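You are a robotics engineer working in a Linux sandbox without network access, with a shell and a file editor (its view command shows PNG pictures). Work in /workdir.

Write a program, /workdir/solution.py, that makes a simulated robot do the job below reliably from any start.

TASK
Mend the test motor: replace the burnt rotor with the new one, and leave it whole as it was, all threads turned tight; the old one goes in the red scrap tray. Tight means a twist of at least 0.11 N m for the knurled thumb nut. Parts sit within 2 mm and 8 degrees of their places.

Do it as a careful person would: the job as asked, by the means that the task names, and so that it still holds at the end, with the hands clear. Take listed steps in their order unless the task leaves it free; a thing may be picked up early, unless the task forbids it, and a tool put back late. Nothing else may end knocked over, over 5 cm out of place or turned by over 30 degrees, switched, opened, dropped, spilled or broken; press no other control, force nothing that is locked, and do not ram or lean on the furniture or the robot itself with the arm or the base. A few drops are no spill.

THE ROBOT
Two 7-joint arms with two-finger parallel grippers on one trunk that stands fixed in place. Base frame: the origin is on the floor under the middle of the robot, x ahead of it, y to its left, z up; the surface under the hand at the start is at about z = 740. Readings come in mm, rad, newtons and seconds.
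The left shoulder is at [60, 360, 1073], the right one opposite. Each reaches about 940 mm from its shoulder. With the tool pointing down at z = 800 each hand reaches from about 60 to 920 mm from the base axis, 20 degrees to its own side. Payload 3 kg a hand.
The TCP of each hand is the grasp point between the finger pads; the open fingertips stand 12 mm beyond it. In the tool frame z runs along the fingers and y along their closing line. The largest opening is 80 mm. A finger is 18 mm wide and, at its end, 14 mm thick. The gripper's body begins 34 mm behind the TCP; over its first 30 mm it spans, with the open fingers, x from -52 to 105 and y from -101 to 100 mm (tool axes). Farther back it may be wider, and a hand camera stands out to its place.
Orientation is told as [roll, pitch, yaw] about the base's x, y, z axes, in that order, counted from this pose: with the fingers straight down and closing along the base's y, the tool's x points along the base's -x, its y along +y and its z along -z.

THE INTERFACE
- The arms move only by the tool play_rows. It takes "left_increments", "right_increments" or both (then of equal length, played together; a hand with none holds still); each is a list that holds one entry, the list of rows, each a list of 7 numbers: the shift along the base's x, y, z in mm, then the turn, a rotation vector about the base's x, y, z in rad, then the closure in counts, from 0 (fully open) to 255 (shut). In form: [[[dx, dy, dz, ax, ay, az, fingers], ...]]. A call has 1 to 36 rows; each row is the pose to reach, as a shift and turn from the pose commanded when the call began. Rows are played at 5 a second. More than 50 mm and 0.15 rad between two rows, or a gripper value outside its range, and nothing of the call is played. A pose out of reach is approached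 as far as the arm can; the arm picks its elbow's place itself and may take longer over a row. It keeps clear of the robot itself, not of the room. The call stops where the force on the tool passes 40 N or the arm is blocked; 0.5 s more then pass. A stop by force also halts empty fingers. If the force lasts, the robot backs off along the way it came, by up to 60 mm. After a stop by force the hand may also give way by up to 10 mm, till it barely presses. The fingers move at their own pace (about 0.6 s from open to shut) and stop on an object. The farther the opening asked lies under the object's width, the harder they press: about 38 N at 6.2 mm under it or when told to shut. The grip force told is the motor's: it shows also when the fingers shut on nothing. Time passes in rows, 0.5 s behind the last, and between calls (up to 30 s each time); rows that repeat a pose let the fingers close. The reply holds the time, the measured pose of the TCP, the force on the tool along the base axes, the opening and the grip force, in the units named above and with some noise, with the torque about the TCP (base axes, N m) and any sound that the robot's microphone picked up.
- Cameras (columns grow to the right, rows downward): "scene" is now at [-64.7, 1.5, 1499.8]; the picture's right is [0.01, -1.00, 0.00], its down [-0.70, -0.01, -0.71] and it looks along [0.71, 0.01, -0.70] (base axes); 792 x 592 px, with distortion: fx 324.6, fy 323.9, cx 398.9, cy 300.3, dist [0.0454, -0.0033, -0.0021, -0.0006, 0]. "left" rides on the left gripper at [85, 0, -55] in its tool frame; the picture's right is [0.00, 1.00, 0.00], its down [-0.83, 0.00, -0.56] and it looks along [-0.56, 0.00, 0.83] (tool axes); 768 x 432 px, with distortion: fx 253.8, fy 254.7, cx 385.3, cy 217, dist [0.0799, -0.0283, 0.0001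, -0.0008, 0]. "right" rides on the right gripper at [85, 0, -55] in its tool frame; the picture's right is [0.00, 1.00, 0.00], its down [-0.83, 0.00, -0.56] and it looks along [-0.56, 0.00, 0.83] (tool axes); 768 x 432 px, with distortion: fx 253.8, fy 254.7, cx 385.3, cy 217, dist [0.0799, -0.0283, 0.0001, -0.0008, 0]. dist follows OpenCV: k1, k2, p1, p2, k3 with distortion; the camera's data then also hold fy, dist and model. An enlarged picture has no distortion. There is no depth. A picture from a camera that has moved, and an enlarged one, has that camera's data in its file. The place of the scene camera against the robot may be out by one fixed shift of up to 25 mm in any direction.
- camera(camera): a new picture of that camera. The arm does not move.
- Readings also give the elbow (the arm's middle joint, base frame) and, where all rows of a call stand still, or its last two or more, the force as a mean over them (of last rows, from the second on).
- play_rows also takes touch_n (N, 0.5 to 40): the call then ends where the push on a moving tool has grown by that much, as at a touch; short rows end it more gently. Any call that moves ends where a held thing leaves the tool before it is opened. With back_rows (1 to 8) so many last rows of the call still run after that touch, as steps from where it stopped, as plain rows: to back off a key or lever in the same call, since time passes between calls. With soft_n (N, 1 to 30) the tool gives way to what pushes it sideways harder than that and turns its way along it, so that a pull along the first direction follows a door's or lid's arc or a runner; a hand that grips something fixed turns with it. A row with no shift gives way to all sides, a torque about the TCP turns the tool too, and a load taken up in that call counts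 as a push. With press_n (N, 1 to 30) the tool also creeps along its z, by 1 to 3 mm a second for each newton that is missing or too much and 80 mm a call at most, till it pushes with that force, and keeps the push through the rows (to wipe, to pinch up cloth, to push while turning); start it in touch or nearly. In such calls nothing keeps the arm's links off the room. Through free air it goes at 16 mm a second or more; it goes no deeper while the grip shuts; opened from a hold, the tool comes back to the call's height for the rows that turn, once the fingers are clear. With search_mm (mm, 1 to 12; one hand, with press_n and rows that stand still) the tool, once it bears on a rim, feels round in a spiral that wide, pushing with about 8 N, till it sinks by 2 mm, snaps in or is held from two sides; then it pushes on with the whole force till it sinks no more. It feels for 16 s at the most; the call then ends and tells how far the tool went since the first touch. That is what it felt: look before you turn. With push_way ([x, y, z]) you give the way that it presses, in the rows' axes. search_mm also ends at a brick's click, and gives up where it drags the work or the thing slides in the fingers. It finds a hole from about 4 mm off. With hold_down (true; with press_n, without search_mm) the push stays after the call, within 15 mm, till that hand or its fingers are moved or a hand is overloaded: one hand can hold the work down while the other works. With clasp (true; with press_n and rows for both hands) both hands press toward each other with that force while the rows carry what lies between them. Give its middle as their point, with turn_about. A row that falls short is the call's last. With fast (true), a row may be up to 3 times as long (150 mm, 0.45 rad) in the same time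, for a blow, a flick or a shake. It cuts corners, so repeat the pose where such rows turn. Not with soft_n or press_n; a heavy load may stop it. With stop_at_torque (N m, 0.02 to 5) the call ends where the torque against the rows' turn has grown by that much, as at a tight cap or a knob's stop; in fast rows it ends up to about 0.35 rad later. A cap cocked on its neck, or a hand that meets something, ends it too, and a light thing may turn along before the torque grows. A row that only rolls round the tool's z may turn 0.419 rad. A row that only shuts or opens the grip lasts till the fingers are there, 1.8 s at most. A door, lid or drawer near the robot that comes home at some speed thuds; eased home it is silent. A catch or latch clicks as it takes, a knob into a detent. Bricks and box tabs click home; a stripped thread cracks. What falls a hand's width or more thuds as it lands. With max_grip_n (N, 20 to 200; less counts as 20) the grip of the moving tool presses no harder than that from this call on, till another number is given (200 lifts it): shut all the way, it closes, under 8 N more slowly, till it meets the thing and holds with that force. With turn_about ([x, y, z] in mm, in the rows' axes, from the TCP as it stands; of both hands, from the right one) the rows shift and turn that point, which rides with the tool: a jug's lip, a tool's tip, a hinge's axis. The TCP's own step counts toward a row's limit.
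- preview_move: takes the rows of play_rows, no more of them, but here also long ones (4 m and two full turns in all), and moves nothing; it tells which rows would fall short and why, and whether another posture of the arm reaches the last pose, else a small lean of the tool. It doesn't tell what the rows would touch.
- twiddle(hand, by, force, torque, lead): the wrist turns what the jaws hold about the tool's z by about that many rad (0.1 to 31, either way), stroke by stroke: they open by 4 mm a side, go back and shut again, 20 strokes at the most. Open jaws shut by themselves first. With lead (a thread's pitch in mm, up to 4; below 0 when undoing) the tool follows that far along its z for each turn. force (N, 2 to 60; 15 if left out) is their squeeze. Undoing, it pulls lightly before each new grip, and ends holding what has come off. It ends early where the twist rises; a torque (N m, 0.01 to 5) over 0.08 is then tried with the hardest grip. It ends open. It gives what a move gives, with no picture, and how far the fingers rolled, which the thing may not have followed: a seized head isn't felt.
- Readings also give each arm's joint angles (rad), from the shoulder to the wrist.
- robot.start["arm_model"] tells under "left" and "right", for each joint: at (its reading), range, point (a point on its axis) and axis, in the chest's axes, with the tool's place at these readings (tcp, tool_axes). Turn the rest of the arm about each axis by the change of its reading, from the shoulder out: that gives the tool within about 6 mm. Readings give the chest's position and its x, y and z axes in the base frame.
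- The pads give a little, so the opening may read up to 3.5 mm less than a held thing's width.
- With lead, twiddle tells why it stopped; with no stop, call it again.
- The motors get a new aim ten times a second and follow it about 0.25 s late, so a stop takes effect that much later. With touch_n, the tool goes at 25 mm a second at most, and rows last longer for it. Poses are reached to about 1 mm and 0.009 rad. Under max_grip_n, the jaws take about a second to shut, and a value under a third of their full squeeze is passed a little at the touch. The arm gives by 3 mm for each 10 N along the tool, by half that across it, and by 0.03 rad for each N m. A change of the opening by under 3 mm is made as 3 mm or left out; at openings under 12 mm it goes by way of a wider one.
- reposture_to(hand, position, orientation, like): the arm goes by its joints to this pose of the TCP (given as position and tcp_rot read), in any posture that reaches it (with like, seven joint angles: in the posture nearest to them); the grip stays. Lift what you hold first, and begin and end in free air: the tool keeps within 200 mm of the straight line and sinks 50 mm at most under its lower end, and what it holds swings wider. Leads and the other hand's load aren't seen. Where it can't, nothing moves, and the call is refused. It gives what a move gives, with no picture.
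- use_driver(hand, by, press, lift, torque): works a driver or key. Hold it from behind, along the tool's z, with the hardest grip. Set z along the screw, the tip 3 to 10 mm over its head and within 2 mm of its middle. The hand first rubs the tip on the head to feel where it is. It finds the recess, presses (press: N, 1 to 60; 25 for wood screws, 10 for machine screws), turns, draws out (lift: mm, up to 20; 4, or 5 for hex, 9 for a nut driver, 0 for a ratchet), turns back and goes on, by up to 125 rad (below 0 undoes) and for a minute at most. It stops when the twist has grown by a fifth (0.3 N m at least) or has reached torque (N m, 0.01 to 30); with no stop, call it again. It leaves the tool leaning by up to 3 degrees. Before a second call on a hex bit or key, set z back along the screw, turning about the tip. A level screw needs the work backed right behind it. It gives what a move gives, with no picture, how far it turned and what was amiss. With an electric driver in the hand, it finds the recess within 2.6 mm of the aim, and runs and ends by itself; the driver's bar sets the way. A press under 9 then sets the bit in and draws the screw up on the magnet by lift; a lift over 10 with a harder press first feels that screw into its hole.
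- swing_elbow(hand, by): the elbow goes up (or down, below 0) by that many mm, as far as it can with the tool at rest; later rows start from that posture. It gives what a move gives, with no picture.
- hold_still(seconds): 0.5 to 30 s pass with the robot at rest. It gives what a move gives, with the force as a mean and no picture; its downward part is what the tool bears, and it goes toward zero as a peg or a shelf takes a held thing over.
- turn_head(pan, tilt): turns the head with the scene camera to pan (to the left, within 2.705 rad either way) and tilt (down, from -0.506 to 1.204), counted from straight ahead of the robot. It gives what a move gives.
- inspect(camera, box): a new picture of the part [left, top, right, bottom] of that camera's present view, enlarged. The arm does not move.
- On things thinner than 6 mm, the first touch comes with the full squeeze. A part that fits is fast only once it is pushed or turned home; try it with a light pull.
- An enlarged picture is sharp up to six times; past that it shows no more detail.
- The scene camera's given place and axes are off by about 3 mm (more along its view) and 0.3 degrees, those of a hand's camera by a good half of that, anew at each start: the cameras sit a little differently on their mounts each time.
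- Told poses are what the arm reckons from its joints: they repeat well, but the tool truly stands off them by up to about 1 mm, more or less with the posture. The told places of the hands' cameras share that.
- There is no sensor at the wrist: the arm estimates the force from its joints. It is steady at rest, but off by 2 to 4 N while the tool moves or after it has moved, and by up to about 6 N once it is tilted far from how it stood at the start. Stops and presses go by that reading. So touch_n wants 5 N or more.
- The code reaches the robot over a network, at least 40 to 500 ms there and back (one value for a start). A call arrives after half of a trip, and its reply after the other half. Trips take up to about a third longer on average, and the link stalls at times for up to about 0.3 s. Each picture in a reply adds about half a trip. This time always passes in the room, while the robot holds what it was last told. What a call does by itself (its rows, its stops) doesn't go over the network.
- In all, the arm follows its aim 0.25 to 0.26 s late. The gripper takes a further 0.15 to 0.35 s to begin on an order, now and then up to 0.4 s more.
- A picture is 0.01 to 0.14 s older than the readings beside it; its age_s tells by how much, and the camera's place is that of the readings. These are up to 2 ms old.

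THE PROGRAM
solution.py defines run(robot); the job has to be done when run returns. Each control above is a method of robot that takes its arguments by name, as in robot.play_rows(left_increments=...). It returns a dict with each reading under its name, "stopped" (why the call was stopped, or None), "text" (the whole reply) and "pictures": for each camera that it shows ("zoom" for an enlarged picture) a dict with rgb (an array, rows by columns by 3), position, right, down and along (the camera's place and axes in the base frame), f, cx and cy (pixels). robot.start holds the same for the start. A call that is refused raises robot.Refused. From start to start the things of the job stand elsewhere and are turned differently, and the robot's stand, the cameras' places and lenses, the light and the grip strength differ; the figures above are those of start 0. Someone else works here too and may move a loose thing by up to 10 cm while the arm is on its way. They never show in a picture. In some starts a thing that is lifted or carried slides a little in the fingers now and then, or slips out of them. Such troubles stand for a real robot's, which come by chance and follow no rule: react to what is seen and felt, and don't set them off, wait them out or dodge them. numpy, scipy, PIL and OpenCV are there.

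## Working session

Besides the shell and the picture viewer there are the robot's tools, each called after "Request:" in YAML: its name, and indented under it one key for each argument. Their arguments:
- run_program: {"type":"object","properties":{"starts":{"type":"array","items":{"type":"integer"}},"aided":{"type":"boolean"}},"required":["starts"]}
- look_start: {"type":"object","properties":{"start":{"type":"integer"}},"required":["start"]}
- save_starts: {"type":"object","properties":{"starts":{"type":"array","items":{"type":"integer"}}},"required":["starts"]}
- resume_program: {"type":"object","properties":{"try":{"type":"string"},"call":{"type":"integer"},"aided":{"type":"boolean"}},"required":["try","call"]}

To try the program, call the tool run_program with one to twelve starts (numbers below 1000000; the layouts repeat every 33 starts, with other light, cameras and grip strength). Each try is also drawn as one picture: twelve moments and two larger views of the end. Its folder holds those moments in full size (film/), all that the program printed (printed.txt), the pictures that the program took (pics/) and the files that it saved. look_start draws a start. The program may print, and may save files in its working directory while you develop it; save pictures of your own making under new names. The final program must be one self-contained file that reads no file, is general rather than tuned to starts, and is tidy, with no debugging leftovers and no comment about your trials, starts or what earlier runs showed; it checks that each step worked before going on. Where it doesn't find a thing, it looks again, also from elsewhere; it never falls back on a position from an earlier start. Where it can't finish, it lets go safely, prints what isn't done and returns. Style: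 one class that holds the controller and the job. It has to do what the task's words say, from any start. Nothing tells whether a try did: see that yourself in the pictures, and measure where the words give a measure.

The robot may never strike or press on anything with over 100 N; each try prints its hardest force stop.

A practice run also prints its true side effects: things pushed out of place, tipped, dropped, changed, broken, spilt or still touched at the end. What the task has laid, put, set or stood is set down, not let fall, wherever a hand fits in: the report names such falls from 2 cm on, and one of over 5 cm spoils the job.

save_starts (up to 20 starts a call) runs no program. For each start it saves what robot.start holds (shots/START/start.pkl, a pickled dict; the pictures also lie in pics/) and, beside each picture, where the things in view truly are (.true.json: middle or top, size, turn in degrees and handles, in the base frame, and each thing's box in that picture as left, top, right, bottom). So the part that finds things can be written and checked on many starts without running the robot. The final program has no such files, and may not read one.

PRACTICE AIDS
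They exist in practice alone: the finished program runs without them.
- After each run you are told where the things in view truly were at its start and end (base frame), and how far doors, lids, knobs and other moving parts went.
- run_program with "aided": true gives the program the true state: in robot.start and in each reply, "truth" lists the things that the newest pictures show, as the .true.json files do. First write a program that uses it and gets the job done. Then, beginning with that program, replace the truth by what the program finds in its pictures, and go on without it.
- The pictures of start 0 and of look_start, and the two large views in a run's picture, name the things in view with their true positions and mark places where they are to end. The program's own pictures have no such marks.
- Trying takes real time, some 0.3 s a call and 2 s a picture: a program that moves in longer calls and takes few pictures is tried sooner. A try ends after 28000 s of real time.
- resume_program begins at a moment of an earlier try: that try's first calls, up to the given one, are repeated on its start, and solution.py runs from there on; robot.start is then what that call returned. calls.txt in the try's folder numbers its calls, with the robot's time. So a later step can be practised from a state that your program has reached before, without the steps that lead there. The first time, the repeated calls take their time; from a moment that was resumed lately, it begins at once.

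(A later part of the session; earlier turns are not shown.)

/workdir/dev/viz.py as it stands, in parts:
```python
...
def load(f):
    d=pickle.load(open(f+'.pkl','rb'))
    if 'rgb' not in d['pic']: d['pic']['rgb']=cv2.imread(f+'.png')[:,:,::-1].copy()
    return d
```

```bash
cd /workdir/dev; python - <<'E'
import viz
for f in ('fl','m0','r'):
    d=viz.load('/workdir/runs/014_start0/'+f); print(f,d['pic']['rgb'].shape,{k:v for k,v in d['pic'].items() if k!='rgb'})
for t in d['truth']: print(t)
for t in viz.load('/workdir/runs/014_start0/m0')['truth']: print(t)
E
cut -c1-260 /workdir/runs/013_start0/printed.txt | tail -50
```

```text
fl (435, 768, 3) {'position': array([ 565.2,  171.2, 1135.4]), 'right': array([2.e-03, 1.e+00, 5.e-04]), 'down': array([ 0.8266, -0.0019,  0.5628]), 'along': array([ 5.628e-01, -7.000e-04, -8.266e-01]), 'f': 775.7, 'cx': 384.4, 'cy': -64.2, 'age_s': 0.046}
m0 (435, 768, 3) {'position': array([645.3, -80.2, 955.1]), 'right': array([0.4773, 0.8787, 0.0024]), 'down': array([ 0.7272, -0.3966,  0.5603]), 'along': array([ 0.4933, -0.2657, -0.8283]), 'f': 588.8, 'cx': 386.0, 'cy': 206.3, 'age_s': 0.023}
r (435, 768, 3) {'position': array([ 546.3, -102.5,  879.6]), 'right': array([-0.4796,  0.8775,  0.0022]), 'down': array([0.7244, 0.3945, 0.5653]), 'along': array([ 0.4952,  0.2727, -0.825 ]), 'f': 514.1, 'cx': 386.2, 'cy': 221.5, 'age_s': 0.023}
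{'name': 'motor frame', 'centre': [720.0, -120.0, 798.0], 'size': [82.0, 28.0, 99.0], 'yaw': 90.0, 'tilt': 0, 'foot_top_z': [748.0, 847.0]}
{'name': 'field stator', 'centre': [720.0, -120.0, 793.0], 'size': [50.0, 50.0, 52.0], 'yaw': 90.0, 'tilt': 0, 'foot_top_z': [767.0, 819.0]}
{'name': 'new rotor', 'centre': [621.0, -62.0, 754.0], 'size': [29.0, 29.0, 96.0], 'yaw': 28.0, 'tilt': 90, 'foot_top_z': [734.0, 774.0]}
{'name': 'bearing bridge', 'centre': [720.0, -120.0, 827.0], 'size': [82.0, 24.0, 35.0], 'yaw': 90.0, 'tilt': 0, 'foot_top_z': [810.0, 845.0]}
{'name': 'knurled thumb nut', 'centre': [720.0, -153.0, 848.0], 'size': [18.0, 18.0, 13.0], 'yaw': 90.0, 'tilt': 0, 'foot_top_z': [842.0, 855.0]}
{'name': 'knurled thumb nut', 'centre': [720.0, -87.0, 848.0], 'size': [18.0, 18.0, 13.0], 'yaw': 90.0, 'tilt': 0, 'foot_top_z': [842.0, 855.0]}
{'name': 'burnt rotor', 'centre': [720.0, -120.0, 798.0], 'size': [29.0, 29.0, 96.0], 'yaw': 90.0, 'tilt': 0, 'foot_top_z': [750.0, 847.0]}
{'name': 'red scrap tray', 'top': [720.0, 105.0, 743.0], 'size': [150.0, 120.0], 'yaw': 90.0}
{'name': 'leaflet', 'centre': [474.0, -123.0, 873.0], 'size': [420.0, 193.0, 265.0], 'yaw': 91.0, 'tilt': 0, 'foot_top_z': [740.0, 1005.0]}
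{'name': 'red scrap tray', 'centre': [720.0, 105.0, 760.0], 'size': [160.0, 130.0, 40.0], 'yaw': 90.0, 'tilt': 0, 'foot_top_z': [740.0, 780.0]}
{'name': 'rotor holder', 'centre': [720.0, -300.0, 748.0], 'size': [70.0, 60.0, 16.0], 'yaw': 90.0, 'tilt': 0, 'foot_top_z': [740.0, 756.0]}
{'name': 'motor frame', 'centre': [720.0, -120.0, 798.0], 'size': [82.0, 28.0, 99.0], 'yaw': 90.0, 'tilt': 0, 'foot_top_z': [748.0, 847.0]}
{'name': 'field stator', 'centre': [720.0, -120.0, 793.0], 'size': [50.0, 50.0, 52.0], 'yaw': 90.0, 'tilt': 0, 'foot_top_z': [767.0, 819.0]}
{'name': 'new rotor', 'centre': [621.0, -62.0, 754.0], 'size': [29.0, 29.0, 96.0], 'yaw': 28.0, 'tilt': 90, 'foot_top_z': [734.0, 774.0]}
{'name': 'bearing bridge', 'centre': [720.0, -120.0, 827.0], 'size': [82.0, 24.0, 35.0], 'yaw': 90.0, 'tilt': 0, 'foot_top_z': [810.0, 845.0]}
{'name': 'knurled thumb nut', 'centre': [720.0, -153.0, 848.0], 'size': [18.0, 18.0, 13.0], 'yaw': 90.0, 'tilt': 0, 'foot_top_z': [842.0, 855.0]}
{'name': 'knurled thumb nut', 'centre': [720.0, -87.0, 848.0], 'size': [18.0, 18.0, 13.0], 'yaw': 90.0, 'tilt': 0, 'foot_top_z': [842.0, 855.0]}
{'name': 'burnt rotor', 'centre': [720.0, -120.0, 798.0], 'size': [29.0, 29.0, 96.0], 'yaw': 90.0, 'tilt': 0, 'foot_top_z': [750.0, 847.0]}
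{'name': 'red scrap tray', 'top': [720.0, 105.0, 743.0], 'size': [150.0, 120.0], 'yaw': 90.0}
{'name': 'rotor holder', 'centre': [720.0, -300.0, 748.0], 'size': [70.0, 60.0, 16.0], 'yaw': 90.0, 'tilt': 0, 'foot_top_z': [740.0, 756.0]}
{'name': 'leaflet', 'centre': [474.0, -123.0, 873.0], 'size': [420.0, 193.0, 265.0], 'yaw': 91.0, 'tilt': 0, 'foot_top_z': [740.0, 1005.0]}
{'name': 'red scrap tray', 'centre': [720.0, 105.0, 760.0], 'size': [160.0, 130.0, 40.0], 'yaw': 90.0, 'tilt': 0, 'foot_top_z': [740.0, 780.0]}
  203.0 play_ r [790.7, -400.4, 771.9] [-0.003, -0.002, 1.571] F [0.3, 1.2, 0.6] w 39.9 0.1 q -0.091 -1.681 
  204.3 play_ r [790.7, -400.5, 771.8] [-0.005, -0.002, 1.571] F [0.6, 1.5, 0.8] w 23.7 37.7 q -0.091 -1.682 
  205.8 play_ r [790.5, -400.8, 801.0] [-0.003, -0.002, 1.571] F [0.3, 0.5, -1.3] w 23.7 38.1 q -0.091 -1.679 
  208.8 play_ r [719.8, -120.2, 892.4] [0.0, -0.004, 1.571] F [0.7, -0.3, -0.4] w 23.7 38.2 q -0.063 -1.253 
  213.7 play_ l [719.8, -19.8, 884.9] [0.002, -1.15, -1.573] F [-0.7, 0.2, 1.1] w 80.0 0.1 q 0.382 -2.187 
  215.0 swing l [719.8, -20.1, 885.3] [0.0, -1.152, -1.569] F [-1.1, -1.9, -0.6] w 80.0 0.0 q 0.157 -2.215 ['left hand out of reach, approached as far as the arm can: row 1']
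  216.8 play_ r [721.8, -121.9, 859.3] [0.0, -0.004, 1.571] F [0.2, 1.1, -0.4] w 23.7 37.8 q -0.056 -1.257 
  235.3 play_ r [721.1, -123.0, 844.5] [-0.004, -0.005, 1.597] F [-0.2, 5.6, 5.3] w 23.7 38.0 q -0.026 -1.271 ['the right tool went since the first touch: [-0.6, -1.3, 0.1]']
['right_mean force: [-0.6, 0.4, 7.52]', 'right_wrist_torque: [0.05, 0.05, 0.0]']
   truth [('motor frame', [720.0, -121.0, 798.0], 90.0, 0), ('new rotor', [621.0, -62.0, 754.0], 28.0, 90), ('bearing bridge', [720.0, -122.0, 827.0], 92.0, 0), ('burnt rotor', [720.0, -121.0, 799.0], 90.0, 1), ('rotor holder', [720.0, -300.0, 748.0], 90.0, 0)
  237.0 play_ r [720.8, -126.7, 857.9] [0.0, 0.002, 1.578] F [-0.1, 2.2, -0.2] w 23.7 37.8 q -0.033 -1.253 
  238.1 play_ r [718.4, -118.3, 859.0] [0.0, 0.002, 1.569] F [0.1, -0.2, -0.1] w 23.7 37.8 q -0.033 -1.232 
  243.7 play_ r [720.2, -121.0, 844.5] [0.002, -0.002, 1.569] F [0.3, 0.2, 0.5] w 23.7 38.4 q -0.024 -1.236 ['the right tool went since the first touch: [0.9, -2.9, -13.7]', 'stopped in row 3 (right hand): it sank and bears again, or is held from two sides; th
['right_mean force: [-0.25, 0.39, 6.35]', 'right_wrist_torque: [-0.07, 0.07, 0.16]']
   truth [('motor frame', [720.0, -120.0, 798.0], 90.0, 0), ('new rotor', [621.0, -62.0, 754.0], 28.0, 90), ('bearing bridge', [720.0, -120.0, 827.0], 90.0, 0), ('burnt rotor', [720.0, -120.0, 798.0], 90.0, 0), ('rotor holder', [720.0, -300.0, 748.0], 90.0, 0)
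  245.4 play_ r [720.1, -121.2, 862.2] [0.002, -0.002, 1.569] F [0.4, 1.2, 0.4] w 23.7 37.9 q -0.023 -1.236 
  246.2 play_ r [720.4, -120.2, 858.4] [0.0, -0.002, 1.569] F [0.8, 0.7, 0.5] w 23.7 38.1 q -0.023 -1.234 
  251.2 play_ r [721.4, -122.6, 844.5] [0.002, -0.004, 1.569] F [-0.3, 0.8, 1.2] w 23.7 37.9 q -0.017 -1.236 ['the right tool went since the first touch: [0.2, -2.6, -13.7]', 'stopped in row 3 (right hand): it sank and bears again, or is held from two sides; t
['right_mean force: [-0.31, 0.55, 6.27]', 'right_wrist_torque: [-0.18, 0.07, 0.22]']
   truth [('motor frame', [720.0, -121.0, 798.0], 90.0, 0), ('new rotor', [621.0, -62.0, 754.0], 28.0, 90), ('bearing bridge', [721.0, -121.0, 827.0], 90.0, 0), ('burnt rotor', [721.0, -121.0, 798.0], 90.0, 0), ('rotor holder', [720.0, -300.0, 748.0], 90.0, 0)
  252.7 play_ r [721.4, -122.6, 844.5] [0.002, -0.004, 1.569] F [0.0, 0.7, 0.4] w 39.7 0.1 q -0.017 -1.236 
  253.8 play_ r [721.1, -122.5, 884.3] [0.002, -0.004, 1.569] F [-0.1, 0.7, -0.1] w 39.7 0.0 q -0.014 -1.232 
  258.9 play_ l [600.2, 429.9, 1079.4] [0.0, 0.0, 0.004] F [-1.5, 0.4, -1.1] w 80.0 0.1 q -0.374 -0.122 
  259.9 swing l [599.9, 429.9, 1080.1] [0.0, 0.0, 0.0] F [-2.0, -0.4, -0.1] w 80.0 0.0 q -0.374 -0.124 ['left hand out of reach, approached as far as the arm can: row 1']
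  264.1 play_ r [800.9, -230.0, 786.2] [0.0, 0.004, 0.002] F [0.3, 1.3, -0.6] w 29.6 0.2 q -0.274 0.035 
  265.1 swing r [801.8, -229.7, 787.3] [0.0, 0.002, 0.002] F [0.3, 1.1, 0.1] w 29.6 0.0 q -0.274 0.035 ['right hand out of reach, approached as far as the arm can: row 1']
  266.5 play_ r [801.6, -229.1, 758.2] [0.0, 0.002, 0.002] F [0.5, 0.4, 0.9] w 29.6 0.0 q -0.262 0.038 
  267.8 play_ r [801.4, -229.2, 757.9] [0.0, 0.002, 0.002] F [0.7, 0.6, 0.3] w 16.8 37.9 q -0.262 0.038 
  269.0 play_ r [801.7, -229.1, 777.6] [0.0, 0.004, 0.002] F [-0.9, 0.0, -0.1] w 16.8 38.3 q -0.265 0.038 
  271.1 play_ r [719.7, -153.6, 884.1] [0.0, 0.002, 0.004] F [0.3, 0.7, -0.7] w 16.8 37.4 q -0.316 0.154 
  272.1 swing r [719.7, -153.6, 884.1] [0.0, 0.002, 0.002] F [0.3, 0.7, -0.7] w 16.8 37.5 q -0.316 0.155 ['right hand out of reach, approached as far as the arm can: row 1']
  273.6 play_ r [719.7, -154.1, 867.2] [0.0, 0.002, 0.002] F [0.8, 0.5, 0.8] w 16.8 38.2 q -0.307 0.15 
  291.0 play_ r [720.8, -155.9, 863.0] [0.009, 0.0, -0.017] F [-1.8, 4.1, 3.9] w 16.8 38.4 q -0.284 0.168 ['the right tool went since the first touch: [0.6, -1.7, -1.0]']
['right_mean force: [0.61, 1.22, 5.21]', 'right_wrist_torque: [-0.03, -0.22, 0.14]']
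   truth [('motor frame', [720.0, -121.0, 798.0], 90.0, 1), ('knurled thumb nut', [720.0, -155.0, 853.0], 102.0, 1), ('knurled thumb nut', [767.0, -209.0, 746.0], -161.0, 0)]
  320.6 twidd r [721.6, -154.9, 862.5] [-0.005, 0.005, -1.718] F [1.2, 0.3, -0.7] w 26.9 0.0 q -0.389 1.819 ['fingers rolled: 7.994', 'strokes: 4']
['right_mean force: [0.9, 0.76, -0.64]', 'right_wrist_torque: [-0.01, 0.24, 0.1]']
   truth [('motor frame', [720.0, -121.0, 798.0], 90.0, 0), ('bearing bridge', [721.0, -121.0, 827.0], 90.0, 0), ('knurled thumb nut', [720.0, -154.0, 852.0], 6.0, 0), ('knurled thumb nut', [767.0, -209.0, 746.0], -161.0, 0)]
  382.0 twidd r [720.1, -154.9, 862.0] [-0.003, 0.01, -1.904] F [0.4, 1.1, 0.5] w 27.9 0.0 q -0.328 2.03 ['fingers rolled: 15.882', 'strokes: 6']
['right_mean force: [0.37, 1.08, 0.52]', 'right_wrist_torque: [0.0, 0.02, -0.02]']
   truth [('motor frame', [720.0, -120.0, 798.0], 90.0, 0), ('bearing bridge', [720.0, -121.0, 827.0], 89.0, 0), ('knurled thumb nut', [720.0, -153.0, 850.0], 176.0, 0), ('knurled thumb nut', [767.0, -209.0, 746.0], -161.0, 0)]
  451.1 twidd r [720.3, -154.9, 861.3] [0.016, 0.014, -0.212] F [0.4, 0.8, 0.1] w 27.7 0.0 q 0.009 0.494 ['fingers rolled: 14.853', 'strokes: 7', 'stopped: the twist at the wrist rose to the torque asked for']
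['right_mean force: [0.46, 0.86, 0.11]', 'right_wrist_torque: [-0.21, -0.16, -0.03]']
   truth [('motor frame', [720.0, -121.0, 798.0], 90.0, 0), ('bearing bridge', [719.0, -121.0, 827.0], 90.0, 1), ('knurled thumb nut', [720.0, -154.0, 848.0], 40.0, 0), ('knurled thumb nut', [767.0, -209.0, 746.0], -161.0, 0)]
  452.7 play_ r [720.3, -154.6, 891.8] [0.016, 0.014, -0.212] F [0.9, 1.6, 0.8] w 30.7 0.0 q 0.009 0.496 
  454.0 play_ r [733.2, -168.5, 866.8] [0.019, 0.015, -0.157] F [0.0, -0.2, 1.9] w 30.7 0.0 q 0.016 0.417 ['stopped in row 3 (right hand): the force on the tool passed its limit at 40 N (the readings are from after the stop); the commanded pose is now the me']
  455.7 play_ r [747.6, -172.2, 862.3] [0.051, -0.002, -0.114] F [1.3, 0.5, -0.1] w 30.7 0.0 q 0.037 0.351 ['stopped in row 6 (right hand): the force on the tool passed its limit at 49 N (the readings are from after the stop); the commanded pose is now the me'
  457.0 play_ r [748.8, -172.7, 864.6] [0.047, -0.009, -0.113] F [0.3, 0.1, 0.7] w 0.0 29.6 q 0.033 0.353 
  458.3 play_ r [748.5, -172.9, 884.9] [0.047, -0.009, -0.113] F [0.2, 1.0, 0.5] w 0.0 29.9 q 0.033 0.354 
  460.3 play_ r [720.7, -89.4, 884.5] [-0.007, 0.003, 0.0] F [0.7, 1.2, -0.9] w 0.0 29.2 q 0.045 0.414 
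```

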